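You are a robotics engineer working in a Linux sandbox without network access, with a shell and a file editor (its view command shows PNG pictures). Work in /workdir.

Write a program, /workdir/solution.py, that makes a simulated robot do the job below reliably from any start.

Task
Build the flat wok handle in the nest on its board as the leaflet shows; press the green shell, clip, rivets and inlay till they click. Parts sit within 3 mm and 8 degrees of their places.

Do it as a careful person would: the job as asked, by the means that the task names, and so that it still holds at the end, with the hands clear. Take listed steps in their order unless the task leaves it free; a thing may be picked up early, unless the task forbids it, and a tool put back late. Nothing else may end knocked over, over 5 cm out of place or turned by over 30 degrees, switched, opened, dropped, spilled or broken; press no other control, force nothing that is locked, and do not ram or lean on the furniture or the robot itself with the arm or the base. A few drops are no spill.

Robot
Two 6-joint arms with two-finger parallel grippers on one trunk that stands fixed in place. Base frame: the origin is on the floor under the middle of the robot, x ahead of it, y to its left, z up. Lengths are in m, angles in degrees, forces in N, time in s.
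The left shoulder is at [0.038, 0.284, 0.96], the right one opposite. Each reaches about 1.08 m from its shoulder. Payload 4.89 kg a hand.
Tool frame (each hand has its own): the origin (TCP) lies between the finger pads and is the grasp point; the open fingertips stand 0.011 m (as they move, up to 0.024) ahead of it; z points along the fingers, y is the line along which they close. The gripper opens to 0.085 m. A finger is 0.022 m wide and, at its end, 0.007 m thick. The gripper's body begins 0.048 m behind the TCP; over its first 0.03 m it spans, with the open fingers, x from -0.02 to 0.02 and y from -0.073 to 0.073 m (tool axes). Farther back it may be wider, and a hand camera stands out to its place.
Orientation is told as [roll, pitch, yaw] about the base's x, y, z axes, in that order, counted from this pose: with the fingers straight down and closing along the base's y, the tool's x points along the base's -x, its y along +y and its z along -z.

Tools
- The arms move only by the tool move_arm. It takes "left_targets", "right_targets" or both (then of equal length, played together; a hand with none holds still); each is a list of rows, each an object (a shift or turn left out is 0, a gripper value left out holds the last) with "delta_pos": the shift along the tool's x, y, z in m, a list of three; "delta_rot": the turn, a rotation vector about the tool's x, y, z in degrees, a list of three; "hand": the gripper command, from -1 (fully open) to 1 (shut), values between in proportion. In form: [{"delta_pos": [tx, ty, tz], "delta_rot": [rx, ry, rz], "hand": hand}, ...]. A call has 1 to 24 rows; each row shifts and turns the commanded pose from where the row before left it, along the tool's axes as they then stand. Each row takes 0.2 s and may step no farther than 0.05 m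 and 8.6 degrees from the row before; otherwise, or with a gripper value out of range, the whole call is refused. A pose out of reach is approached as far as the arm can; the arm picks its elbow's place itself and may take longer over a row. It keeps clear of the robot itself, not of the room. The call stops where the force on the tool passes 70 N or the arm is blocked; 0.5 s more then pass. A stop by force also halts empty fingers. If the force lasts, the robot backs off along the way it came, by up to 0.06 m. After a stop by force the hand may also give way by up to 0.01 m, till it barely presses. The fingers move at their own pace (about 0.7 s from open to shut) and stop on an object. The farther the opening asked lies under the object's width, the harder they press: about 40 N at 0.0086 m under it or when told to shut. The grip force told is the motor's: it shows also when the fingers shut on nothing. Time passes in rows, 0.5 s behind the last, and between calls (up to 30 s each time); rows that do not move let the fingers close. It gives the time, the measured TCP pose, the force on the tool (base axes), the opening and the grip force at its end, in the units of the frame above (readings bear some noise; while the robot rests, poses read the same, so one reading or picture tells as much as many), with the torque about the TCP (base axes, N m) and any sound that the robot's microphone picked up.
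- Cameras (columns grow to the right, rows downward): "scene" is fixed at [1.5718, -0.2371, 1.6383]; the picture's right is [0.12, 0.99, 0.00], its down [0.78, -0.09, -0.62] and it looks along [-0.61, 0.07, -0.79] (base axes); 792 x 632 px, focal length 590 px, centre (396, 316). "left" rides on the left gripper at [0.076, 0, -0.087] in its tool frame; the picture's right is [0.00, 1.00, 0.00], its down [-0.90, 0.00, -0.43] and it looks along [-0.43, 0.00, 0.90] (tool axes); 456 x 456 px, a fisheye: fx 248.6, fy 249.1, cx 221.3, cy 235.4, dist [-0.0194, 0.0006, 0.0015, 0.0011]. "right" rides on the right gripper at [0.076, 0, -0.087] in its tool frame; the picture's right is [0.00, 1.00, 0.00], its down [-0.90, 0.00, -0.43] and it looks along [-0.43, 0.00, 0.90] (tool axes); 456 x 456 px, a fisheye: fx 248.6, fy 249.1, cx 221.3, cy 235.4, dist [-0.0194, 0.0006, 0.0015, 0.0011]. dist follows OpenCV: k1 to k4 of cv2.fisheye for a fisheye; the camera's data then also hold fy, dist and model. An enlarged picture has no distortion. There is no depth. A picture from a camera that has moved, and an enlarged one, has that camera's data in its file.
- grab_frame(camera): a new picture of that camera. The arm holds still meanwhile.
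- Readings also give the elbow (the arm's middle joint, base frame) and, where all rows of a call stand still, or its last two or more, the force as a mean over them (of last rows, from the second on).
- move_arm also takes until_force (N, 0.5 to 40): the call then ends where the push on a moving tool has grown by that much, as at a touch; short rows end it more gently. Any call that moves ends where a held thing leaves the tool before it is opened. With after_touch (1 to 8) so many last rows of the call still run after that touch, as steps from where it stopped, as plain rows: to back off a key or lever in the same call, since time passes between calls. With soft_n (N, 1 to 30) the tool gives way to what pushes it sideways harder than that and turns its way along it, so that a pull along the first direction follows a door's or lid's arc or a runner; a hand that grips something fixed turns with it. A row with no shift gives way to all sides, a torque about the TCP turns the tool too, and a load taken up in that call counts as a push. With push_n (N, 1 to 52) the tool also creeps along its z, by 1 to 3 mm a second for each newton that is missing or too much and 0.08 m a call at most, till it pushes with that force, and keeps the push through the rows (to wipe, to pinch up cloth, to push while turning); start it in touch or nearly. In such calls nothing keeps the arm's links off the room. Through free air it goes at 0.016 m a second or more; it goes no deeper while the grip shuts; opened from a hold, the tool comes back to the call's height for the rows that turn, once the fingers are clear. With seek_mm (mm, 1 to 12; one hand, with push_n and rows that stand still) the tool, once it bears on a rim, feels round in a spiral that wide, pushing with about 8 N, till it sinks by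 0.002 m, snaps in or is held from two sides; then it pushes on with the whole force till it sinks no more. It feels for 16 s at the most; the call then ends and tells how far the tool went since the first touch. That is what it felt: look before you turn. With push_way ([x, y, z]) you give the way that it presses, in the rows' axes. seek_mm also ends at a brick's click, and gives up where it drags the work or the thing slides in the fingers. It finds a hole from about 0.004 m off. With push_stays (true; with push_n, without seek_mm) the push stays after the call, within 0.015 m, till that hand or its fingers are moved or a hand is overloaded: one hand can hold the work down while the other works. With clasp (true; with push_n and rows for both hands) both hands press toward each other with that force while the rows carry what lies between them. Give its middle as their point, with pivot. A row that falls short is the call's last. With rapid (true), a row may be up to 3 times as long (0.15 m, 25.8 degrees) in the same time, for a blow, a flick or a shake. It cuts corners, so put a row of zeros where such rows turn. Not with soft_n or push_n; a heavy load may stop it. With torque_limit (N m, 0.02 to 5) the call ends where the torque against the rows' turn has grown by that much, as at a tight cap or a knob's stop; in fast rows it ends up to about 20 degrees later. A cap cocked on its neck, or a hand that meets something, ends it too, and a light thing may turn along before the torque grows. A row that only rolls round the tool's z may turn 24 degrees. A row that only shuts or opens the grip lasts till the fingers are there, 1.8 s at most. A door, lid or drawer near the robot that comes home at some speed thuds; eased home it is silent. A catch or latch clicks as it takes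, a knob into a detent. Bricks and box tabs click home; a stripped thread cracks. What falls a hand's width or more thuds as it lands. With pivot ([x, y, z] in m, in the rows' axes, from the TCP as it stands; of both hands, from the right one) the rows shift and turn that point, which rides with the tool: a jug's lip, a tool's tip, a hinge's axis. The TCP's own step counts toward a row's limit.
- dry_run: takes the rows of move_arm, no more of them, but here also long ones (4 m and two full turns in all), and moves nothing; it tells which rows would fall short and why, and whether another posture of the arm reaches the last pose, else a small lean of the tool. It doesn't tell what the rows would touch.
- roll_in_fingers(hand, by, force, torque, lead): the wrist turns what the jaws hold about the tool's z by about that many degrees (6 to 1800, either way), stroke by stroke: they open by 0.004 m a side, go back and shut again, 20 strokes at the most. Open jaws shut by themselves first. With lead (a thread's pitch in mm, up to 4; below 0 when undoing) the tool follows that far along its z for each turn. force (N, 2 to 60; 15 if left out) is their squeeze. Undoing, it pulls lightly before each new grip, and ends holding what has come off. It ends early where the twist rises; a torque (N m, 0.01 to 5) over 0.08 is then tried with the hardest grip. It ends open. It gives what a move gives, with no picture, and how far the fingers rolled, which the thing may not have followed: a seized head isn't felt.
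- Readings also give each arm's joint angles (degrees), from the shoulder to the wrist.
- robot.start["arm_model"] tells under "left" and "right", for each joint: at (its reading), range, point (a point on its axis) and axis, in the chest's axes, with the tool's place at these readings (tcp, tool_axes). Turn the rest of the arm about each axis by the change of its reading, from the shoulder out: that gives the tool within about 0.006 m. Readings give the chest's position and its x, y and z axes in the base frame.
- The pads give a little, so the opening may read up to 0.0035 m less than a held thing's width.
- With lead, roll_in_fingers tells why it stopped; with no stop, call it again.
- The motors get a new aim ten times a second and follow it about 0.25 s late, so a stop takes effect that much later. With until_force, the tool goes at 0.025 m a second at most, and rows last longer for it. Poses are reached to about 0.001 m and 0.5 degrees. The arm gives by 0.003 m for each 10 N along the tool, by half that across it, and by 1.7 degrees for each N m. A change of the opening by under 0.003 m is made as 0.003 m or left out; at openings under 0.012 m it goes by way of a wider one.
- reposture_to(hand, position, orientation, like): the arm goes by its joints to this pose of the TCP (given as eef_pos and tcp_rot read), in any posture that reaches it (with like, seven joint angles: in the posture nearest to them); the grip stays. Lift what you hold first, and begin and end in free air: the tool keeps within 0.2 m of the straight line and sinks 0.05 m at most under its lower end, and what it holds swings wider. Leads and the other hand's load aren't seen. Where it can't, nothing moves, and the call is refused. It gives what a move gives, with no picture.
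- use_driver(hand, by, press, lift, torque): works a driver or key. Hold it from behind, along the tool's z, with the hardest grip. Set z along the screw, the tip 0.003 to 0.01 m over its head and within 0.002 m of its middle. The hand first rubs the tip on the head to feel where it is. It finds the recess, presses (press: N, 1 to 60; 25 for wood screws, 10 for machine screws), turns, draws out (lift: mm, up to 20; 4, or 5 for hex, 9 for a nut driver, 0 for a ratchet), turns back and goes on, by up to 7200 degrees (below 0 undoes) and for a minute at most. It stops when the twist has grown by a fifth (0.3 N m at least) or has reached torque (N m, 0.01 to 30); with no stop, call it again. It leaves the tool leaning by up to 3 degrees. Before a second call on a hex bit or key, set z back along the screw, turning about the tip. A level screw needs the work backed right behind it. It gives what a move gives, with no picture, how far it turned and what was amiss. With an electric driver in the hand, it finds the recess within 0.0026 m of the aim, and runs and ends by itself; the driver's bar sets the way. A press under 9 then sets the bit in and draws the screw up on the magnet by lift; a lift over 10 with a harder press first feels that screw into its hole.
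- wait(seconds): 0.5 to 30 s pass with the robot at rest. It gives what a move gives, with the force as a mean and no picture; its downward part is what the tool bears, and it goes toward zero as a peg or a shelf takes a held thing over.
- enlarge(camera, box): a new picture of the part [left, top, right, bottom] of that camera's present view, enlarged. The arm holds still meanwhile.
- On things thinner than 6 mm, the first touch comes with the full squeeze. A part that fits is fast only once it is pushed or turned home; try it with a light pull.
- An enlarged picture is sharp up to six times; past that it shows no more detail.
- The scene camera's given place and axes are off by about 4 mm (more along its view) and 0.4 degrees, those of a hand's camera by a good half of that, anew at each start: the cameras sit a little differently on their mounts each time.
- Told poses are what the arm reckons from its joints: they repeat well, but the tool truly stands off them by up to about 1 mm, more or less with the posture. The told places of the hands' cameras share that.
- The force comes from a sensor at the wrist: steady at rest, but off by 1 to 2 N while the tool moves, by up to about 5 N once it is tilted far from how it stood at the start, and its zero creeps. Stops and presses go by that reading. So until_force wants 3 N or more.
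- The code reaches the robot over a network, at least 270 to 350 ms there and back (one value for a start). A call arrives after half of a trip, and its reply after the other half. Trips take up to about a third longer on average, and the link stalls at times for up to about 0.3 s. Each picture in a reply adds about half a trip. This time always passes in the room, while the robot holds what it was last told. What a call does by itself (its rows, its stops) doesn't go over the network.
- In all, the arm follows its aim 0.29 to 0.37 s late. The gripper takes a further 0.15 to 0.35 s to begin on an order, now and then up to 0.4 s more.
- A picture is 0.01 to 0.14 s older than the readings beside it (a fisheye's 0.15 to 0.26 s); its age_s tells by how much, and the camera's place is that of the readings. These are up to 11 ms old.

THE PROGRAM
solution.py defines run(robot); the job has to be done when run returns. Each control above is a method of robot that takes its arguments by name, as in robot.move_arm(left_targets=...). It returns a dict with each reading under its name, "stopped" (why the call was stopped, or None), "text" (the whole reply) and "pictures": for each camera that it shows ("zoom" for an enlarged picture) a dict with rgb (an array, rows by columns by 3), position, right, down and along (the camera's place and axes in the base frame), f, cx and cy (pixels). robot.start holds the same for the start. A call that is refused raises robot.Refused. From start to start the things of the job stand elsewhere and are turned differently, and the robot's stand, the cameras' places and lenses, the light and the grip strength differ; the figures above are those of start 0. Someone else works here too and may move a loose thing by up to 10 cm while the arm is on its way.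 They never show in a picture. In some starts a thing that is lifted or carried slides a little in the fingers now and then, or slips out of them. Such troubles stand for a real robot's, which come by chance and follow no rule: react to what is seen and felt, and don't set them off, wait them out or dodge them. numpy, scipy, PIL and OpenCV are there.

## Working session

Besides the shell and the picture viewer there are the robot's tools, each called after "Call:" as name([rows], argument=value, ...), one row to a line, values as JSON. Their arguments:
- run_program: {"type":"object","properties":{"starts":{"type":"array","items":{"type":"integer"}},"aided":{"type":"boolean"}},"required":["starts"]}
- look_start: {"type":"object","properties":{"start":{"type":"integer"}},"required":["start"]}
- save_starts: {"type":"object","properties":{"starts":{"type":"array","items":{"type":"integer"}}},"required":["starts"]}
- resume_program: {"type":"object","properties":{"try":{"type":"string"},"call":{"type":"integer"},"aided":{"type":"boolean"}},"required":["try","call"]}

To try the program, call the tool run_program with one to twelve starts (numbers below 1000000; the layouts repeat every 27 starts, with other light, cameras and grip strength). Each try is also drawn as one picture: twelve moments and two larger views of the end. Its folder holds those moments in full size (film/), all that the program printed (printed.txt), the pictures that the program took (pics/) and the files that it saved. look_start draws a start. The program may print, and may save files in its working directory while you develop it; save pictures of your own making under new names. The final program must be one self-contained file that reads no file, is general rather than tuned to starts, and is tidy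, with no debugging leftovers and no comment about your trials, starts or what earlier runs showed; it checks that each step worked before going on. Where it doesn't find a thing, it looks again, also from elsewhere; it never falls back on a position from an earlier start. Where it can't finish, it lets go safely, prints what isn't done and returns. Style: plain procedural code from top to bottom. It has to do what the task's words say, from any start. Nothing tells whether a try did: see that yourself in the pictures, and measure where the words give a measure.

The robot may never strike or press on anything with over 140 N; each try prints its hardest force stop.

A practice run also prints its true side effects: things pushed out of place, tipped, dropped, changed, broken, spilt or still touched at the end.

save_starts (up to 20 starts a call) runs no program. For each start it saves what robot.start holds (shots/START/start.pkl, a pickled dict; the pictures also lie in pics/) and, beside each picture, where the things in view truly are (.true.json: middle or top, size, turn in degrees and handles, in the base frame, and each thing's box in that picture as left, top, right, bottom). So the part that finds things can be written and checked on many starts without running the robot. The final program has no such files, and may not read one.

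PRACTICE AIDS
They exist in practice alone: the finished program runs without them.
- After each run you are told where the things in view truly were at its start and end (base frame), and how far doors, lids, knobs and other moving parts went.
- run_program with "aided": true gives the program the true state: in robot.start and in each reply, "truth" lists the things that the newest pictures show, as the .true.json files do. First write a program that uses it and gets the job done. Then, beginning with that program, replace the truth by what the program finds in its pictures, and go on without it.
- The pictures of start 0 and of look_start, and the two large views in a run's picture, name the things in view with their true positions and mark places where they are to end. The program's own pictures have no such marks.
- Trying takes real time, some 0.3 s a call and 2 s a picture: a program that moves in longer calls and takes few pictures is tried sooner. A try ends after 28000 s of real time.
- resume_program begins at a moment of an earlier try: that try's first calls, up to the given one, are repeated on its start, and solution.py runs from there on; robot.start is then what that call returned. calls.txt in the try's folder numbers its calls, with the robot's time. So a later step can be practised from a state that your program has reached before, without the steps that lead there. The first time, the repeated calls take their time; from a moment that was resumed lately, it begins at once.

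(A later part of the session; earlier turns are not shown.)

```bash
cd /workdir; cat src/a_geom.py src/b_models.py src/c_fit.py
```

```text
from itertools import product

import cv2
import numpy as np
from scipy.spatial import ConvexHull
from scipy.spatial.transform import Rotation

X, Y, Z = np.eye(3)


# ---------------------------------------------------------------- poses (4 x 4, in mm)

def unit(v):
    return v / (np.linalg.norm(v, axis=-1, keepdims=True) + 1e-12)


def dot(a, b):
    return (a * b).sum(-1)


def cross(a, b):
    return a[..., [1, 2, 0]] * b[..., [2, 0, 1]] - a[..., [2, 0, 1]] * b[..., [1, 2, 0]]


def turn(axis, degrees):
    T = np.eye(4)
    T[:3, :3] = cv2.Rodrigues(np.radians(degrees) * unit(np.array(axis, float)))[0]
    return T


def shift(x, y, z):
    T = np.eye(4)
    T[:3, 3] = x, y, z
    return T


def frame(x, y, z, origin):
    T = np.eye(4)
    T[:3] = np.transpose([x, y, z, origin])
    return T


def inv(T):
    return np.linalg.inv(T)


def apply(T, points):
    return np.asarray(points) @ T[:3, :3].T + T[:3, 3]


def from_twist(t):
    T = shift(*t[:3])
    T[:3, :3] = cv2.Rodrigues(np.array(t[3:], float))[0]
    return T


def to_twist(T):
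    return np.r_[T[:3, 3], Rotation.from_matrix(T[:3, :3]).as_rotvec()]


def is_near(A, B, mm, degrees):
    step = to_twist(inv(A) @ B)
    return np.linalg.norm(step[:3]) < mm and np.degrees(np.linalg.norm(step[3:])) < degrees


def angle_between(a, b):
    return np.degrees(np.arccos(np.clip(unit(a) @ unit(b), -1, 1)))


# ---------------------------------------------------------------- shapes

def box(x0, x1, y0, y1, z0, z1):
    return np.array([[x, y, z] for x in (x0, x1) for y in (y0, y1) for z in (z0, z1)], float)


def prism(outline, z0, z1):
    return np.array([[x, y, z] for x, y in outline for z in (z0, z1)], float)


def circle(x, y, z, radius, count=24):
    a = np.arange(count) * 2 * np.pi / count
    return np.c_[x + radius * np.cos(a), y + radius * np.sin(a), np.full(count, z)]


def lathe(x, y, profile):
    return np.vstack([circle(x, y, z, radius) for radius, z in profile])


def rounded(x0, x1, half, r0, r1, steps):
    """Outline of a rectangle whose corners at x0 and x1 have the radii r0 and r1."""
    a = np.linspace(0, np.pi / 2, steps + 1)
    side = np.vstack([np.c_[x0 + r0 - r0 * np.cos(a), half - r0 + r0 * np.sin(a)],
                      np.c_[x1 - r1 + r1 * np.sin(a), half - r1 + r1 * np.cos(a)]])
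    return np.vstack([side, side[::-1] * [1, -1]])


def planes_of(vertices):
    return np.unique(np.round(ConvexHull(vertices).equations, 6), axis=0)


def distance_to(solids, points):
    """How far the points lie outside the nearest of the convex solids (below 0: inside)."""
    return np.min([(points @ planes[:, :3].T + planes[:, 3]).max(-1) for planes in solids], axis=0)


def make_model(colour, solids, lines=(), spacing=1.5, plain=()):
    """Edge samples of convex solids (vertices, edge radius) and of closed lines on faces (points, normal).

    The plain solids take up room and hide edges, but show none of their own.
    """
    edges = []
    for vertices, radius in solids:
        hull = ConvexHull(vertices)
        for i, (simplex, around) in enumerate(zip(hull.simplices, hull.neighbors)):
            for k, j in enumerate(around):
                n1, n2 = hull.equations[i, :3], hull.equations[j, :3]
                if i < j and n1 @ n2 < 0.9999:
                    a, b = vertices[np.delete(simplex, k)]
                    edges.append((a, b, n1, n2, radius, n1 @ n2 < 0.8, True))
    for points, normal in lines:
        edges += [(a, b, normal, normal, 0, True, False) for a, b in zip(points, np.roll(points, 1, 0))]
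    rows, corners = [], []
    for a, b, n1, n2, radius, crease, outline in edges:
        length = np.linalg.norm(b - a)
        count = int(np.ceil(length / spacing))
        core = radius * (n1 + n2) / (1 + n1 @ n2)
        for t in (np.arange(count) + 0.5) / count:
            corners.append(a + t * (b - a))
            rows.append(np.r_[corners[-1] - core, unit(b - a), n1, n2, radius, length / count, crease, outline])
    rows, corners = np.array(rows), np.array(corners)
    bodies = [vertices for vertices, _ in solids] + list(plain)
    planes = [planes_of(vertices) for vertices in bodies]
    n1, n2 = rows[:, 6:9], rows[:, 9:12]
    covered = np.minimum(distance_to(planes, corners + 0.1 * n1 - 0.03 * n2),
                         distance_to(planes, corners + 0.1 * n2 - 0.03 * n1)) < 0
    flush = covered & (distance_to(planes, corners + 0.1 * (n1 + n2)) > 0)
    return {'colour': colour, 'edges': rows[~flush], 'solids': bodies, 'planes': planes,
            'own planes': planes[:len(solids)], 'vertices': np.vstack([vertices for vertices, _ in solids]), 'seen from': {}}


def hidden(points, eye, solids):
    """Which of the points are behind one of the convex solids, seen from the eye."""
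    out, columns = np.zeros(len(points), bool), np.float32(np.c_[points, np.ones(len(points))].T)
    for planes in solids:
        start, end = np.float32(planes) @ columns + np.float32(0.08), np.float32(planes[:, :3] @ eye + planes[:, 3])
        front = end > 0
        near = (start[front] <= 0).all(0)
        if near.any():
            start = start[:, near]
            t = start / (start - end[:, None] + np.float32(1e-6))
            out[near] |= np.where(start[~front] > 0, t[~front], 0).max(0, initial=0) < t[front].min(0, initial=1)
    return out


BORDER, INSIDE, ANY = 0, 1, 2


def visible_edges(model, eye, up):
    """The model's edge samples that show from the eye (model frame): points, directions, lengths and sorts.

    A BORDER has the part's colour on one side only, which its direction tells; INSIDE has it on both sides.
    Pale parts take on the colour of the wood wherever they do not face up.
    """
    e = model['edges']
    ray = unit(eye - e[:, :3])
    front1, front2 = dot(ray, e[:, 6:9]), dot(ray, e[:, 9:12])
    outline = (front1 * front2 < 0) & (e[:, 15] > 0)
    keep = outline | ((front1 > 0.03) & (front2 > 0.03) & (e[:, 14] > 0))
    e, ray, outline, first = e[keep], ray[keep], outline[keep], front1[keep] > 0
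    n1, n2 = e[:, 6:9], e[:, 9:12]
    middle, across = unit(n1 + n2), unit(cross(ray, e[:, 3:6]))
    side = np.sign(dot(across, middle))
    points = e[:, :3] + e[:, 12:13] * np.where(outline[:, None], side[:, None] * across, middle)
    corner = e[:, :3] + e[:, 12:13] * (n1 + n2) / (1 + dot(n1, n2))[:, None]
    seen = ~hidden(corner, eye, model['planes'])
    border = outline & ~hidden(corner + 0.6 * side[:, None] * across - 200 * ray, eye, model['own planes'])
    sort = np.where(border, BORDER, INSIDE)
    if model['colour'] == 'pale':
        up1, up2 = n1 @ up > 0.75, n2 @ up > 0.75
        sort = np.where(np.where(outline, border & np.where(first, up1, up2), up1 != up2), BORDER, ANY)
        side = np.where(outline, side, np.sign(dot(across, n2 - n1)) * np.where(up1, 1, -1))
    sort[e[:, 15] == 0] = ANY
    tangents = np.where(side[:, None] < 0, -e[:, 3:6], e[:, 3:6])
    return points[seen], tangents[seen], e[seen, 13], sort[seen]


# ---------------------------------------------------------------- the parts, the board and what stands round it

STRIPE_PITCH = 4.9


def lower_shell_model():
    outer, inner = rounded(-82.6, 82.6, 17.6, 0, 14.6, 4), rounded(-82.6, 79.85, 14.85, 0, 11.85, 4)
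    solids = [(prism(outer, 0, 4.1), 0), (lathe(66.1, 0, [(11.15, 4.1), (11.15, 8.5)]), 0)]
    solids += [(box(-82.6, 68, s * 14.85, s * 17.6, 0, 8.55), 0.4) for s in (1, -1)]
    solids += [(prism([*outer[i:i + 2], *inner[i:i + 2]], 0, 8.55), 0.4) for i in range(5, 14)]
    solids += [(lathe(x, 0, [(3.9, 4.1), (3.9, 11.9), (2.6, 14.45)]), 0) for x in (-63.8, -37.8)]
    solids += [(box(x - 1.5, x + 1.5, -14.85, 14.85, 4.1, 8.5), 0.4) for x in (-17.1, 31.55)]
    nest = [box(-30, 50, s * 19, s * 27.5, 0, 5) for s in (1, -1)] + [box(83.6, 93, -12, 12, 0, 4.5)]
    nest += [box(-91.6, -83.4, s * 4, s * 16, 0, 3.5) for s in (1, -1)]
    return make_model('neutral', solids, [(circle(66.1, 0, 8.5, 8.5), Z)], 2, nest)


def green_shell_model():
    solids = [(prism(rounded(-83, 83, 18, 1, 15, 4), 12, 14.4), 0.3), (prism(rounded(68, 83, 18, 0, 15, 4), 0, 12), 0.3)]
    solids += [(box(-83, 68, s * 15, s * 18, 0, 12), 0.3) for s in (1, -1)]
    solids += [(box(-23.8, 49.8, s * 12.3, s * 13.8, 14.4, 15.6), 0) for s in (1, -1)]
    solids += [(box(13 + s * 35.3, 13 + s * 36.8, -12.3, 12.3, 14.4, 15.6), 0) for s in (1, -1)]
    holes = [circle(-64.05, 0, 14.4, 3.65), circle(-38.05, 0, 14.4, 3.65), circle(66.1, 0, 14.4, 8.35)]
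    return make_model('green', solids, [(line, Z) for line in holes], 2)


def tang_model():
    flange = np.array([[x, s * y, z] for x in (-36.5, -34.45) for s in (1, -1)
                       for y, z in ((11, 0), (23.45, 13.1), (23.45, 27))])
    lines = [(circle(x, 0, z, 4.68), n) for x in (-0.5, 25.5) for z, n in ((2.8, Z), (0, -Z))]
    lines += [(circle(z, y, x, 2.5, 12)[:, ::-1], n) for x, n in ((-36.5, -X), (-34.45, X))
              for y, z in ((17, 20.1), (-17, 20.1), (0, 8.1))]
    return make_model('pale', [(prism(rounded(-34.45, 36.5, 11, 0, 4.1, 2), 0, 2.8), 0), (flange, 0)], lines, 1.3)


def white_block_model():
    holes = [(circle(x, 0, s * 5.85, 4.68), s * Z) for x in (13, -13) for s in (1, -1)]
    return make_model('pale', [(prism(rounded(-24, 24, 11.5, 3.05, 3.05, 2), -5.85, 5.85), 0.3)], holes, 1.2)


def balance_block_model():
    return make_model('pale', [(box(-22, 22, -13.5, 13.5, -7, 7), 1.8)], [], 1.2)


def liner_model():
    tube = lathe(0, 0, [(7.2, -9.6), (7.65, -9.1), (7.65, 8.55), (6.75, 9.6)])
    return make_model('brass', [(tube, 0)], [(circle(0, 0, s * 9.6, 5.4), s * Z) for s in (1, -1)], 1)


def clip_model():
    legs = [(box(-5, 5, s * 18.45, s * 20.4, -10.9, 9.1), 0.5) for s in (1, -1)]
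    return make_model('pale', [(box(-5, 5, -20.4, 20.4, 9.1, 10.9), 0.5)] + legs, [], 1)


def rivet_model():
    head = lathe(0, 0, [(6, 0), (6, 5.85), (5.75, 6.4), (5.1, 6.65)])
    return make_model('black', [(head, 0), (lathe(0, 0, [(3.35, 0), (3.35, -6.4), (2.1, -8.05)]), 0)], [], 0.8)


def inlay_model():
    stripes = [(np.array([[x - 3.75, -8.55, 3], [x - 2, -8.55, 3], [x + 3.75, 8.55, 3], [x + 2, 8.55, 3]]), Z)
               for x in STRIPE_PITCH * np.arange(-6, 7)]
    return make_model('red', [(box(-35, 35, -12, 12, -3, 3), 0.8)], stripes, 2)


MODELS = {'lower': lower_shell_model(), 'tang': tang_model(), 'white': white_block_model(),
          'balance': balance_block_model(), 'liner': liner_model(), 'green': green_shell_model(),
          'clip': clip_model(), 'rivet': rivet_model(), 'inlay': inlay_model()}

# The board's frame: origin in the middle of its top, x from the handle's neck to its eye, z up.
NEST = shift(125, -45, 0)
BOARD_HALF, BOARD_THICKNESS = np.array([250, 110]), 9
GROUND = [box(-250, 250, -110, 110, -9, 0), box(-520, 800, -146, 800, -60, -9), box(-214, -136, -78, -62, 0, 9),
          lathe(-90, -70, [(8.3, 0), (8.3, 10)]), lathe(-40, -70, [(8.3, 0), (8.3, 10)])]
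CLUTTER = [np.array([[x, y, z] for x in (297, 800) for y, z in ((-95, -9), (18, 275), (58, 275), (85, -9))]),
           lathe(-143, 327, [(90, -9), (163, 60), (163, 85)]), box(100, 300, 185, 500, -9, 70),
           box(270, 800, 140, 500, -9, 160), box(-700, -300, 230, 500, -9, 150), box(-700, 800, 460, 800, -9, 450)]


# ---------------------------------------------------------------- fitting models to the edges in pictures

STATE = {}
MOUNT = {'left': np.eye(4), 'right': np.eye(4)}
WOOD, USUAL_WOOD = {}, np.array([5.33, 5.24, 5.04])
CLEAR_EDGE = 200


def make_view(picture, camera):
    """A picture with its camera and its colour gradients, scaled to the picture's grain."""
    rgb = np.array(picture['rgb'], np.uint8)
    image = cv2.GaussianBlur(np.log(np.float32(rgb) + 30), (0, 0), 1.0)
    gx, gy = cv2.Scharr(image, -1, 1, 0) / 32, cv2.Scharr(image, -1, 0, 1) / 32
    level = max(0.012, 3.5 * float(np.median(np.sqrt((gx * gx + gy * gy).sum(2)))))
    told = frame(picture['right'], picture['down'], picture['along'], 1000 * np.array(picture['position']))
    told[:3, :3] = Rotation.from_matrix(told[:3, :3]).as_matrix()
    gx, gy = (np.int16(np.round(CLEAR_EDGE / level * g)) for g in (gx, gy))
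    return {'rgb': rgb, 'gx': gx, 'gy': gy, 'camera': camera, 'told': told, 'f': picture['f'],
            'centre': np.array([picture['cx'], picture['cy']]) - 0.5, 'screens': [], 'likeness': {}, 'maps': {}}


def camera_pose(view):
    return view['told'] @ MOUNT[view['camera']]


def project(view, points):
    q = apply(inv(camera_pose(view)), points)
    return q[..., :2] / np.maximum(q[..., 2:], 1) * view['f'] + view['centre']


def sample(image, pixels):
    pixels = pixels.astype(np.float32)
    return cv2.remap(image, pixels[..., 0], pixels[..., 1], cv2.INTER_LINEAR, borderMode=cv2.BORDER_CONSTANT)


def in_picture(view, pixels, margin=3):
    (height, width), x, y = view['rgb'].shape[:2], pixels[..., 0], pixels[..., 1]
    return (x > margin) & (y > margin) & (x < width - 1 - margin) & (y < height - 1 - margin)


def ramp(values, zero, one):
    return np.clip((values - zero) / (one - zero), 0, 1)


def likeness(view, colour):
    """How much each pixel looks like that colour (0 to 1), judged against the board's wood."""
    if colour not in view['likeness']:
        logs = np.log(cv2.GaussianBlur(np.float32(view['rgb']), (0, 0), 0.8) + 12) - WOOD.get(view['camera'], USUAL_WOOD)
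        light, red, yellow = logs.mean(2), logs[..., 0] - logs[..., 1], logs[..., 1] - logs[..., 2]
        warm, untinted = red + yellow, ramp(red, -0.28, -0.2) * ramp(red, 0.3, 0.15)
        pale = ramp(warm, -0.05, -0.18) * untinted * ramp(light, -1, -0.6)
        black = ramp(light + 2.5 * warm, -0.7, -1.1) * untinted * ramp(light, -0.2, -0.45)
        view['likeness'][colour] = {
            'pale': pale, 'black': black, 'neutral': np.maximum(pale, black),
            'green': np.maximum(ramp(red, -0.14, -0.3) * ramp(yellow, -0.2, -0.1), 0.7 * pale * ramp(light, -0.4, -0.1)),
            'red': ramp(red - yellow, 0.2, 0.6), 'brass': ramp(yellow, 0.15, 0.35)}[colour].astype(np.float32)
    return view['likeness'][colour]


def colour_fit(sort, inner, outer):
    """How well the likeness on the two sides of an edge suits its sort."""
    suits = np.where(sort == BORDER, inner * (1 - 0.65 * outer), np.where(sort == INSIDE, np.minimum(inner, outer), 1))
    return 0.1 + 0.9 * suits


def draw_edges(model, T, view, crop=True):
    """The model's visible edge samples at pose T: places in the model and the camera, pixels, normals and so on."""
    eye = camera_pose(view)
    M = inv(eye) @ T
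    origin = inv(M)[:3, 3]
    key = tuple(np.round(np.r_[40 * unit(origin), 8 * np.log(np.linalg.norm(origin)), 4 * T[2, :3]]))
    if len(model['seen from']) > 1500:
        model['seen from'].clear()
    if key not in model['seen from']:
        model['seen from'][key] = visible_edges(model, origin, T[2, :3])
    points, tangents, lengths, sorts = model['seen from'][key]
    q, t = apply(M, points), tangents @ M[:3, :3].T
    depth = np.maximum(q[:, 2:], 1)
    pixels = q[:, :2] / depth * view['f'] + view['centre']
    along = t[:, :2] - q[:, :2] / depth * t[:, 2:]
    keep = q[:, 2] > 20
    if crop:
        keep &= in_picture(view, pixels) & ~hidden(apply(T, points), eye[:3, 3], view['screens'])
    edges = {'points': points, 'seen': q, 'pixels': pixels, 'normals': unit(along)[:, ::-1] * [1, -1],
             'lengths': lengths * np.linalg.norm(along, axis=1), 'sorts': sorts}
    return {key: values[keep] for key, values in edges.items()}


def match_edges(view, colour, edges, reach, beside):
    """Offset along each normal to the likeliest edge within reach (pixels), and how clear that edge is (0 to 1)."""
    normals, steps = np.float32(edges['normals']), np.arange(-np.ceil(reach) - 1, np.ceil(reach) + 2, dtype=np.float32)
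    line = np.float32(edges['pixels'])[:, None] + steps[:, None] * normals[:, None]
    nx, ny = normals[:, :1, None], normals[:, 1:, None]
    side = normals[:, None, ::-1] * np.float32([1, -1])
    gx, gy = (np.float32(sample(view[g], line - side) + sample(view[g], line + side)) / CLEAR_EDGE for g in ('gx', 'gy'))
    across, along = (np.sqrt(np.einsum('ijk,ijk->ij', g, g)) / 2 for g in (gx * nx + gy * ny, gy * nx - gx * ny))
    left, here, right = across[:, :-2], across[:, 1:-1], across[:, 2:]
    strength = np.where((here > left) & (here >= right), np.maximum(here - 1.5 * along[:, 1:-1], 0), 0)
    suits = colour_fit(edges['sorts'][:, None], *(sample(likeness(view, colour), line[:, 1:-1] + k * normals[:, None])
                                                  for k in (-beside, beside)))
    best = np.argmax(np.minimum(strength, 12) ** 0.6 * suits * np.exp(-(steps[1:-1] / reach) ** 2), axis=1)
    pick = np.arange(len(best)), best
    fine = 0.5 * (left - right)[pick] / np.minimum((left - 2 * here + right)[pick], -1e-6)
    return steps[1:-1][best] + np.clip(fine, -0.5, 0.5), np.clip(strength[pick] - 0.4, 0, 1) * suits[pick]


def edge_equations(model, T, view, reach):
    """Misfits (mm), weights, the misfits' derivatives by the model's twist and by the camera's, and full weights."""
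    edges = draw_edges(model, T, view)
    points, q, normals = edges['points'], edges['seen'], edges['normals']
    if len(points) < 4:
        return np.zeros(0), np.zeros(0), np.zeros((0, 6)), np.zeros((0, 6)), np.zeros(0)
    scale = view['f'] / q[:, 2]
    reach = max(reach * scale.mean(), 1.8)
    offset, clear = match_edges(view, model['colour'], edges, reach, float(max(2, 0.7 * scale.mean())))
    normal = np.c_[normals, -dot(normals, q[:, :2]) / q[:, 2]]
    own = normal @ (inv(camera_pose(view)) @ T)[:3, :3]
    full = edges['lengths'] * np.where(edges['sorts'] == BORDER, 1, 0.5)
    weight = full * clear / (1 + (offset / (0.5 * reach)) ** 2)
    return offset / scale, weight, np.hstack([own, cross(points, own)]), -np.hstack([normal, cross(q, normal)]), full


def stiffness_of(T, spread, axes=np.eye(4)):
    """The stiffness that holds pose T within spread (3 x mm, 3 x degrees) along the given axes."""
    R = np.kron(np.eye(2), axes[:3, :3].T @ T[:3, :3])
    return R.T @ np.diag(1 / np.r_[spread[:3], np.radians(spread[3:])] ** 2) @ R


def fit(model, T, views, stiffness, reaches, anchor, slack):
    """The pose near T that lays the model's edges on those of the views, held to the anchor by the stiffness.

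    Each camera may stand about slack mm off its reckoned place; the views are given back with their places mended.
    """
    offsets, mended = np.zeros((len(views), 2)), views
    for reach in reaches:
        A = np.eye(6 + offsets.size) / slack ** 2
        A[:6, :6] = stiffness
        b = A @ np.r_[to_twist(inv(T) @ anchor), -offsets.ravel()]
        for i, view in enumerate(mended):
            misfit, weight, by_pose, by_camera, full = edge_equations(model, T, view, reach)
            weight *= 80 / max(full.sum(), 80) / reach
            J, at = np.c_[by_pose, by_camera[:, :2]], np.r_[:6, 6 + 2 * i, 7 + 2 * i]
            A[np.ix_(at, at)] += J.T * weight @ J
            b[at] += J.T * weight @ misfit
        step = np.linalg.solve(A + np.diag(np.r_[0.1, 0.1, 0.1, 3, 3, 3, np.zeros(offsets.size)]), b)
        T, offsets = T @ from_twist(step[:6]), offsets + step[6:].reshape(-1, 2)
        mended = [dict(view, told=view['told'] @ shift(*offset, 0)) for view, offset in zip(views, offsets)]
    return T, mended


def support(model, T, views, reach=0.7):
    """The share of the model's visible edges that the views show."""
    found = total = 0.0
    for view in views:
        _, weight, _, _, full = edge_equations(model, T, view, reach)
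        found, total = found + weight.sum(), total + full.sum()
    return found / (total + 3)


def edge_maps(view, colour, cell):
    """Coarse maps of where the view has edges of each sort and of each of 16 directions, in cells of so many pixels."""
    if (colour, cell) not in view['maps']:
        power = np.float32(view['gx']) ** 2 + np.float32(view['gy']) ** 2
        gx, gy = (np.take_along_axis(view[g], power.argmax(2)[..., None], 2)[..., 0] for g in ('gx', 'gy'))
        y, x = np.nonzero(cv2.Canny(gx, gy, 0.25 * CLEAR_EDGE, 0.55 * CLEAR_EDGE, L2gradient=True))
        clear = np.clip(np.sqrt(power[y, x].sum(1)) / CLEAR_EDGE - 0.4, 0, 1)
        normals, angle = unit(np.float32(np.c_[gx[y, x], gy[y, x]])), np.arctan2(gy[y, x], gx[y, x]) * 8 / np.pi
        sides = [likeness(view, colour)[tuple(np.clip(np.round(np.c_[x, y] + k * normals).astype(int), 0,
                                                      np.array(gx.shape[::-1]) - 1).T[::-1])] for k in (-2, 2)]
        maps = np.zeros((3, 16, gx.shape[0] // cell + 1, gx.shape[1] // cell + 1), np.uint8)
        for sort, flip, k in np.ndindex(3, 2, 3):
            way = np.round(angle).astype(int) + k - 1
            value = clear * np.clip(1.7 - np.abs(way - angle), 0, 1) * colour_fit(sort, sides[flip], sides[1 - flip])
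            np.maximum.at(maps[sort], ((way + 8 * flip) % 16, y // cell, x // cell), np.uint8(255 * value))
        flat = maps.reshape(-1, maps.shape[-1])
        near, far = (cv2.dilate(flat, np.ones((n, n), np.uint8)) for n in (3, 5))
        view['maps'][colour, cell] = cv2.addWeighted(cv2.addWeighted(flat, 0.35, near, 0.45, 0), 1, far, 0.2, 0).reshape(maps.shape)
    return view['maps'][colour, cell]


def sweep(model, T, view, offsets, grain, count=60):
    """How much of the model's edges the view shows to about grain mm, and of how much, for T shifted by each offset."""
    edges = draw_edges(model, T, view, crop=np.abs(offsets).max() < 15)
    if len(edges['lengths']) < 4:
        return np.zeros((2, len(offsets)))
    weights = np.cumsum(edges['lengths'] * np.where(edges['sorts'] == BORDER, 1, 0.5))
    picks = np.searchsorted(weights, (np.arange(count) + 0.5) / count * weights[-1])
    cell = min((2, 3, 5, 8), key=lambda size: abs(size - grain * view['f'] / edges['seen'][picks, 2].mean()))
    maps = edge_maps(view, model['colour'], cell)
    height, width = maps.shape[2:]
    lens = np.c_[np.diag([view['f'], view['f'], cell])[:, :2], np.r_[view['centre'] + 0.5, cell]] / cell
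    x, y, z = np.float32(lens @ edges['seen'][picks].T)[..., None] + np.float32(lens @ (offsets @ camera_pose(view)[:3, :3]).T)[:, None]
    x, y = np.int32(x / z), np.int32(y / z)
    inside = (x > 0) & (y > 0) & (x < width - 1) & (y < height - 1)
    way = np.round(np.arctan2(*edges['normals'][picks].T[::-1]) * 8 / np.pi).astype(int) % 16
    found = maps.take((np.int32((16 * edges['sorts'][picks] + way) * height)[:, None] + y) * width + x, mode='clip') * inside
    return np.array([found.sum(0, np.int32) / 255, 0.15 * count + 0.85 * inside.sum(0, np.int32)]) * weights[-1] / count


def best_of(fits):
    return max(fits, key=lambda result: result[1], default=(None, 0))


def settle(model, T, views, spread, axes=np.eye(4), tries=8):
    """The best of several fits within spread (3 x mm, 3 x degrees, along the axes) of pose T, and its support."""
    random, spread = np.random.default_rng(0), np.array(spread, float)
    stiffness, grain = stiffness_of(T, spread, axes), np.clip(spread[:3].max() / 4, 0.8, 2)
    starts = []
    for i in range(tries):
        turned = from_twist(np.r_[0, 0, 0, axes[:3, :3] @ np.radians(spread[3:] * random.uniform(-1, 1, 3) * (i > 0))]) @ T
        turned[:3, 3] = T[:3, 3]
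        offsets = spread[:3] * random.uniform(-1, 1, (300, 3)) @ axes[:3, :3].T
        found, total = sum(sweep(model, turned, view, offsets, grain) for view in views)
        scores = found / (total + 3)
        starts.append((scores.max(), shift(*offsets[np.argmax(scores)]) @ turned))
    starts = [T] + [pose for _, pose in sorted(starts, key=lambda start: -start[0])[:2]]
    slack = 0.5 if len(views) > 1 else 0.01
    fits = [fit(model, pose, views, stiffness, (2, 1.5, 1), T, slack) for pose in starts]
    pose = max(fits, key=lambda result: support(model, *result, 1))[0]
    pose, mended = fit(model, pose, views, stiffness, (1.2, 1, 0.6, 0.6, 0.5), T, slack)
    return pose, support(model, pose, mended)
```

```bash
cd /workdir; cat src/d_arm.py
```

```text
# ---------------------------------------------------------------- the arms: reach and clearance

SIDE = {'left': -1, 'right': 1}
UPPER_ARM, FOREARM, WRIST_OFFSET, WRIST_LINK, HAND_LENGTH = 425, 392, 133, 100, 242
DOWN = np.diag([-1.0, 1, -1, 1])
FULLY_OPEN = 85.2
TIP_SKIN = 1.4  # how much longer a fingertip looks than it feels


def solve_arm(hand, T):
    """The arm's posture at the tool poses T: its angles, a cost (infinite out of reach) and the middles of its links."""
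    s, x, z = SIDE[hand], T[..., :3, 0], T[..., :3, 2]
    shoulder = STATE['shoulder'][hand]
    wrist = T[..., :3, 3] - HAND_LENGTH * z - shoulder
    radius = np.maximum(np.hypot(wrist[..., 0], wrist[..., 1]), 2 * WRIST_OFFSET)
    heading = np.arctan2(wrist[..., 1], wrist[..., 0]) - s * np.arcsin(WRIST_OFFSET / radius)
    ahead = np.stack([np.cos(heading), np.sin(heading), 0 * heading], -1)
    across = np.cross(Z, ahead)
    link = unit(np.cross(z, across))
    end = wrist - WRIST_LINK * link
    out, up = dot(end, ahead), end[..., 2]
    stretch = np.hypot(out, up)
    elbow = np.arccos(np.clip((stretch ** 2 - UPPER_ARM ** 2 - FOREARM ** 2) / (2 * UPPER_ARM * FOREARM), -1, 1))
    lift = np.arctan2(out, up) - np.arctan2(FOREARM * np.sin(elbow), UPPER_ARM + FOREARM * np.cos(elbow))
    pitch = np.arctan2(-link[..., 2], dot(link, ahead))
    bend = np.arcsin(np.clip(dot(z, across), -1, 1))
    roll = np.arctan2(dot(np.cross(x, link), z), -dot(link, x))
    angles = np.degrees(np.stack([heading, pitch, bend, roll], -1))
    size, fold = np.abs(angles), np.degrees(lift + elbow - pitch)
    fine = (stretch < 808) & (stretch > 300) & (size[..., 2] < 66) & (size[..., 3] < 170) & (fold > 20) & (fold < 262)
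    cost = (np.maximum(stretch - 765, 0) / 35) ** 2 + (np.maximum(size[..., 2] - 40, 0) / 25) ** 2
    cost = cost + (np.maximum(size[..., 3] - 140, 0) / 35) ** 2
    corner = end - s * WRIST_OFFSET * across
    knee = UPPER_ARM * (np.sin(lift)[..., None] * ahead + np.cos(lift)[..., None] * Z)
    links = [wrist, (wrist + end) / 2, end, (end + corner) / 2] + [corner + k * (knee - corner) for k in (-.1, 0, .15, .3, .5)]
    return {'angles': angles, 'cost': np.where(fine, cost, np.inf), 'links': np.stack(links, -2) + shoulder}


def tool_axes(heading, pitch, bend, roll):
    return turn(Z, heading) @ turn(Y, pitch) @ turn(X, bend) @ DOWN @ turn(Z, roll)


def tip_ahead(opening):
    """How far the fingertips stand ahead of the TCP."""
    return np.sqrt(57.15 ** 2 - (opening / 2 - 4.9) ** 2) - 33.2


def finger_solids(opening):
    h, tip = opening / 2, tip_ahead(opening)
    return [v * [1, s, 1] for s in (1, -1)
            for v in (box(-11, 11, h, h + 6.5, tip - 36, tip), box(-7.5, 7.5, h + 6.5, h + 13, tip - 44, tip - 5))]


def pad_model(opening):
    h, tip = opening / 2 + 0.2, tip_ahead(opening) + TIP_SKIN
    pad = np.array([[x, y, z] for z, x in rounded(tip - 37.4, tip, 10.95, 0, 4.7, 3) for y in (h, h + 6.7)])
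    seam = np.array([[10.95, h + 1.55, tip - 37.2], [10.95, h + 1.55, tip - 3]])
    links = [box(-7.5, 7.5, h + 6.7, h + 13, tip - 45, tip - 6.5), box(-8, 8, h + 3, h + 16, tip - 70, tip - 38)]
    sides = np.array([[1, 1, 1], [1, -1, 1]])
    return make_model('neutral', [(pad * s, 0) for s in sides], [(seam * s, X) for s in sides], 1.5,
                      [link * s for link in links for s in sides])


def palm_solids(opening):
    h, tip = opening / 2, tip_ahead(opening) + TIP_SKIN
    outline = [(15, h, tip - 38), (15, h + 12, tip - 35), (15, h + 33, tip - 42), (19.5, 64 + h / 4, -60),
               (19.5, 64 + h / 4, -92), (19.5, 0, -92)]
    linkage = np.array([[s * x, y, z] for x, y, z in outline for s in (1, -1)])
    return [linkage, linkage * [1, -1, 1], box(-15, 15, -25, 25, -100, -48)]


def surface_points(vertices, spacing):
    """Points spread over the surface of a convex solid."""
    points = []
    for a, b, c in vertices[ConvexHull(vertices).simplices]:
        n = int(np.ceil(max(np.linalg.norm([b - a, c - a, c - b], axis=1)) / spacing))
        i, j = np.triu_indices(n + 1)
        points.append(a + np.outer(i, b - a) / n + np.outer(n - j, c - a) / n)
    points = np.vstack([vertices] + points)
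    first = np.unique(np.round(points / (0.8 * spacing)), axis=0, return_index=True)[1]
    return np.vstack([vertices, points[first]])


WRIST_POINTS = np.vstack([surface_points(v, 14) for v in (
    lathe(0, 0, [(39, -100), (41, -290)]), box(-58, -30, -16, 16, -120, -82), box(39, 99, -17, 17, -125, -83))])
BALL = 58 * unit(np.array([[x, y, z] for x in (-1, 0, 1) for y in (-1, 0, 1) for z in (-1, 0, 1) if x or y or z]))
HAND_POINTS = {}


def hand_points(opening):
    """Points on the fingers, and on the rest of the hand, in the tool's frame."""
    key = round(opening)
    if key not in HAND_POINTS:
        HAND_POINTS[key] = (np.vstack([surface_points(v, 2.5) for v in finger_solids(key)]),
                            np.vstack([surface_points(v, 8) for v in palm_solids(key)] + [WRIST_POINTS]))
    return HAND_POINTS[key]


MAP_CORNER, MAP_SIZE = np.array([-700, -400]), np.array([1400, 1000])


def raise_map(heights, vertices):
    planes = planes_of(vertices)
    x0, y0 = np.clip(np.floor(vertices[:, :2].min(0) - MAP_CORNER), 0, MAP_SIZE).astype(int)
    x1, y1 = np.clip(np.ceil(vertices[:, :2].max(0) - MAP_CORNER) + 1, 0, MAP_SIZE).astype(int)
    x, y = np.arange(x0, x1)[:, None] + MAP_CORNER[0], np.arange(y0, y1) + MAP_CORNER[1]
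    top, bottom = np.full((x1 - x0, y1 - y0), 1e4), np.full((x1 - x0, y1 - y0), -1e4)
    for a, b, c, d in planes:
        level = -(a * x + b * y + d) / (c if abs(c) > 1e-6 else 1e-6)
        top, bottom = (np.minimum(top, level), bottom) if c > -1e-6 else (top, np.maximum(bottom, level))
    np.maximum(heights[x0:x1, y0:y1], np.where(top >= bottom, top, -1e4), out=heights[x0:x1, y0:y1], casting='unsafe')


def height_map(solids, under=None):
    heights = np.full(MAP_SIZE, -500, np.float32) if under is None else under.copy()
    for vertices in solids:
        raise_map(heights, vertices)
    return heights


GROUND_MAP = height_map(GROUND)
FIXED_MAP = height_map(CLUTTER, GROUND_MAP)


def solids_at(kind, T):
    return [apply(T, v) for v in MODELS[kind]['solids']]


def survey_map(poses):
    """Heights over the board with the parts at these poses: as they are, and widened by 1, 3 and 8 mm."""
    to_board = inv(STATE['board'])
    exact = height_map([v for name, T in poses.items() for v in solids_at(kind_of(name), to_board @ T)], FIXED_MAP)
    near, roomy, wide = (cv2.dilate(exact, cv2.getStructuringElement(cv2.MORPH_ELLIPSE, (n, n))) for n in (3, 7, 17))
    return {'exact': exact, 'near': near, 'roomy': roomy, 'wide': wide}


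def kind_of(name):
    return name.split()[0]


def on_board(points):
    return apply(inv(STATE['board']), points)


def map_at(table, points):
    """What a map of the bench holds at points of the base frame."""
    cell = np.clip(np.round(on_board(points)[..., :2] - MAP_CORNER).astype(int), 0, MAP_SIZE - 1)
    return table[cell[..., 0], cell[..., 1]]


def heights_above(heights, points):
    return points[..., 2] - BENCH_HEIGHT - map_at(heights, points)


def arm_clearance(hand, T, heights):
    return heights_above(heights, solve_arm(hand, T)['links'][:, None] + BALL).min() - 15


def clearance(hand, T, heights):
    """The least height of the hand, its load and the arm over a height map."""
    if STATE['board'] is None:
        return T[2, 3] - HIGH_ABOVE_BENCH
    points, load = list(hand_points(STATE['opening'][hand])), STATE['load']
    if load is not None and load['hand'] == hand:
        points.append(apply(load['pose'], MODELS[load['kind']]['edges'][:, :3]))
    return min(heights_above(heights, apply(T, np.vstack(points))).min(), arm_clearance(hand, T, heights))


# ---------------------------------------------------------------- moving

BENCH_HEIGHT, HIGH_ABOVE_BENCH = 759, 960


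class Trouble(Exception):
    """A step did not work as planned."""


def begin(robot):
    start = robot.start
    chest = frame(*start['chest axes'], 1000 * np.array(start['chest position']))
    STATE.update(robot=robot, reading=start, board=None, load=None, poses={}, done=[], clicked=False, busy=None)
    STATE['shoulder'] = {hand: apply(chest, 1000 * np.array(start['arm_model'][hand]['point'][0])) for hand in SIDE}
    STATE['aim'] = {hand: tool_pose(hand) for hand in SIDE}
    STATE['opening'] = {hand: FULLY_OPEN for hand in SIDE}
    MOUNT.update({camera: np.eye(4) for camera in MOUNT})
    WOOD.clear()


def tool_pose(hand):
    T = shift(*1000 * np.array(STATE['reading'][hand + '_eef_pos']))
    T[:3, :3] = Rotation.from_euler('xyz', STATE['reading'][hand + '_tcp_rot'], degrees=True).as_matrix()
    return T @ DOWN


def jaw_gap(hand):
    return 1000 * STATE['reading'][hand + '_width']


def wrist_force(hand):
    return np.array(STATE['reading'][hand + '_wrist_force'])


def listen(reply):
    sounds = reply['text'].partition('heard:')[2]
    STATE['clicked'] |= 'snap' in sounds or 'click' in sounds


def send(hand, rows, **options):
    reply = STATE['robot'].move_arm(**{hand + '_targets': rows}, **options)
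    STATE['reading'] = reply
    listen(reply)
    if STATE['load'] is not None and 'left the tool' in (reply['stopped'] or ''):
        STATE['load']['lost'] = True
    return reply


def follow(hand, poses, step=40, **options):
    """Moves the tool through the poses in rows of at most step mm; says whether it went all the way."""
    rows, here = [], STATE['aim'][hand]
    for goal in poses:
        move = to_twist(inv(here) @ goal)
        count = int(max(1, np.ceil(np.linalg.norm(move[:3]) / step), np.ceil(np.degrees(np.linalg.norm(move[3:])) / 8.4)))
        part = from_twist(move / count)
        for _ in range(count):
            rows.append({'delta_pos': (part[:3, 3] / 1000).tolist(), 'delta_rot': np.degrees(move[3:] / count).tolist()})
            part[:3, 3] = part[:3, :3].T @ part[:3, 3]
        here = goal
    for first in range(0, len(rows), 24):
        if send(hand, rows[first:first + 24], **options)['stopped']:
            break
    arrived = not STATE['reading']['stopped'] and is_near(tool_pose(hand), here, 8, 4)
    STATE['aim'][hand] = here if arrived else tool_pose(hand)
    return arrived


def set_opening(hand, opening):
    if abs(opening - STATE['opening'][hand]) > 0.5:
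        send(hand, [{'hand': float(np.clip(1 - 2 * opening / FULLY_OPEN, -1, 1))}])
        STATE['opening'][hand] = opening


def upper_hull(values):
    """The lowest arch over a row of values."""
    n = len(values)
    corners = [0]
    while corners[-1] < n - 1:
        i = corners[-1]
        corners.append(i + 1 + int(np.argmax((values[i + 1:] - values[i]) / np.arange(1, n - i))))
    return np.interp(np.arange(n), corners, values[corners])


def plan_path(hand, start, goal, heights, pull, haste):
    """Poses from start to goal that arch over what is in the way, or None if some are out of reach.

    The path is drawn toward the shoulder by pull mm; with haste above 0 the tool turns early, below 0 late.
    """
    a, b = solve_arm(hand, start)['angles'], solve_arm(hand, goal)['angles']
    swing = Rotation.from_matrix(np.array([tool_axes(*(a + t * (b - a)))[:3, :3] for t in np.linspace(0, 1, 9)]))
    degrees = np.degrees((swing[:-1].inv() * swing[1:]).magnitude().sum()) * (1 + abs(haste))
    step = 45 if STATE['load'] is None else 30
    count = int(max(2, np.ceil((np.linalg.norm(goal[:3, 3] - start[:3, 3]) + 2 * pull) / step), np.ceil(degrees / 7.8)))
    path = []
    for t in np.linspace(0, 1, 3 * count + 1):
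        T = tool_axes(*(a + (t + haste * t * (1 - t)) * (b - a)))
        T[:3, 3] = start[:3, 3] + t * (goal[:3, 3] - start[:3, 3])
        T[:3, 3] += pull * np.sin(np.pi * t) * unit((STATE['shoulder'][hand] - T[:3, 3]) * [1, 1, 0])
        path.append(T)
    path = np.array(path)
    path[:, 2, 3] = upper_hull(path[:, 2, 3] + [max(0, 12 - clearance(hand, T, heights)) for T in path])
    path = path[::3]
    path = path[int(path[0, 2, 3] < start[2, 3] + 1):count + int(path[-1, 2, 3] > goal[2, 3] + 1)]
    return [*path, goal] if np.isfinite(solve_arm(hand, path)['cost']).all() else None


def travel(hand, goal):
    """Takes the hand to a pose in free air, with the other hand out of the way."""
    if STATE['busy'] not in (None, hand):
        park(STATE['busy'])
    STATE['busy'] = hand
    maps = {} if STATE['board'] is None else survey_map(STATE['poses'])
    for margin, pull, haste in product(('wide', 'roomy'), (0, 30, 70, 130, 200), (0, 1, -1)):
        path = plan_path(hand, STATE['aim'][hand], goal, maps.get(margin), pull, haste)
        if path is not None:
            break
    else:
        raise Trouble('there is no free way for the %s hand' % hand)
    if not follow(hand, path, 49):
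        raise Trouble('the %s hand was stopped on its way' % hand)


def park(hand):
    STATE['busy'] = hand
    travel(hand, shift(420, -480 * SIDE[hand], 1090) @ DOWN)
    STATE['busy'] = None


# ---------------------------------------------------------------- taking pictures

CAMERA = frame(Y, [-0.9023, 0, -0.4311], [-0.4311, 0, 0.9023], [76, 0, -87])
VIEW_AXES = np.array([turn(Z, azimuth) @ turn(Y, lean) @ turn(Z, yaw - azimuth) @ DOWN for yaw in range(0, 360, 15)
                      for lean in (0, 15, 30, 45) for azimuth in range(0, 360, 30 if lean else 360)])


def take_view(hand, points, margin=0):
    """An enlarged picture from the hand's camera that holds these points and margin mm round them."""
    lens = STATE['robot'].start['pictures'][hand]
    points = (np.reshape(points, (-1, 1, 3)) + margin / 58 * BALL).reshape(-1, 3)
    q = apply(inv(tool_pose(hand) @ CAMERA @ MOUNT[hand]), points)
    angle = np.arctan2(np.hypot(q[:, 0], q[:, 1]), q[:, 2])
    angle *= 1 + sum(k * angle ** (2 * i + 2) for i, k in enumerate(lens['dist']))
    pixels = unit(q[:, :2]) * angle[:, None] * [lens['f'], lens['fy']] + [lens['cx'], lens['cy']]
    size = np.array(lens['rgb'].shape[1::-1])
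    low, high = np.clip(pixels.min(0), 40, size - 40), np.clip(pixels.max(0), 40, size - 40)
    half = np.maximum((high - low) / 2, 36)
    corners = np.r_[(low + high) / 2 - half, (low + high) / 2 + half]
    reply = STATE['robot'].enlarge(camera=hand, box=corners.tolist())
    listen(reply)
    view = make_view(reply['pictures']['zoom'], hand)
    tool = STATE['aim'][hand] = view['told'] @ inv(CAMERA)
    gap = jaw_gap(hand)
    solids = [v + TIP_SKIN * Z for v in finger_solids(gap)] + palm_solids(gap)
    view['screens'] = [planes_of(apply(tool, v)) - [0, 0, 0, 0.8] for v in solids]
    return view


def viewpoint(hand, target, toward, distance, facing=None, rays=(-5, 8, 20)):
    """The handiest tool pose whose camera sees the target from about that way and distance, and its cost."""
    aims = unit(np.array([[-np.tan(np.radians(b)), side, 1] for b in rays for side in (-0.3, 0, 0.3)]))
    T = np.repeat(VIEW_AXES, len(aims), axis=0)
    aims = np.tile(aims, (len(VIEW_AXES), 1))
    T[:, :3, 3] = target - np.einsum('nij,nj->ni', T[:, :3, :3], CAMERA[:3, 3] + distance * aims)
    arm = solve_arm(hand, T)
    ray = np.einsum('nij,nj->ni', T[:, :3, :3], aims)
    cost = arm['cost'] + (angle_between(-ray, toward) / 8) ** 2 + (angle_between(T[:, :3, 2], -Z) / 45) ** 2
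    cost += 2 * aims[:, 1] ** 2
    if facing is None:
        cost += np.abs(arm['angles'] - solve_arm(hand, STATE['aim'][hand])['angles']).max(1) / 50
        cost += (arm['angles'][:, 3] / 150) ** 2
    else:
        cost += (angle_between(T[:, :3, 1] * [1, 1, 0], np.cross(Z, facing)) / 20) ** 2
    heights = survey_map(STATE['poses'])['wide']
    for i in np.argsort(cost)[:400]:
        if np.isfinite(cost[i]) and clearance(hand, T[i], heights) > 15:
            return T[i], cost[i]
    return None, np.inf


def look_from(hand, target, toward, distance, **options):
    """Brings the camera to where it sees the target from about that way (board's axes), farther off if need be."""
    toward = STATE['board'][:3, :3] @ toward
    best, least = None, np.inf
    for farther in (1, 1.4, 2):
        T, cost = viewpoint(hand, target, toward, distance * farther, **options)
        if cost + 4 * (farther - 1) < least:
            best, least = T, cost + 4 * (farther - 1)
        if least < 5:
            break
    if best is None:
        raise Trouble('the %s camera finds no place to look from' % hand)
    travel(hand, best)
```

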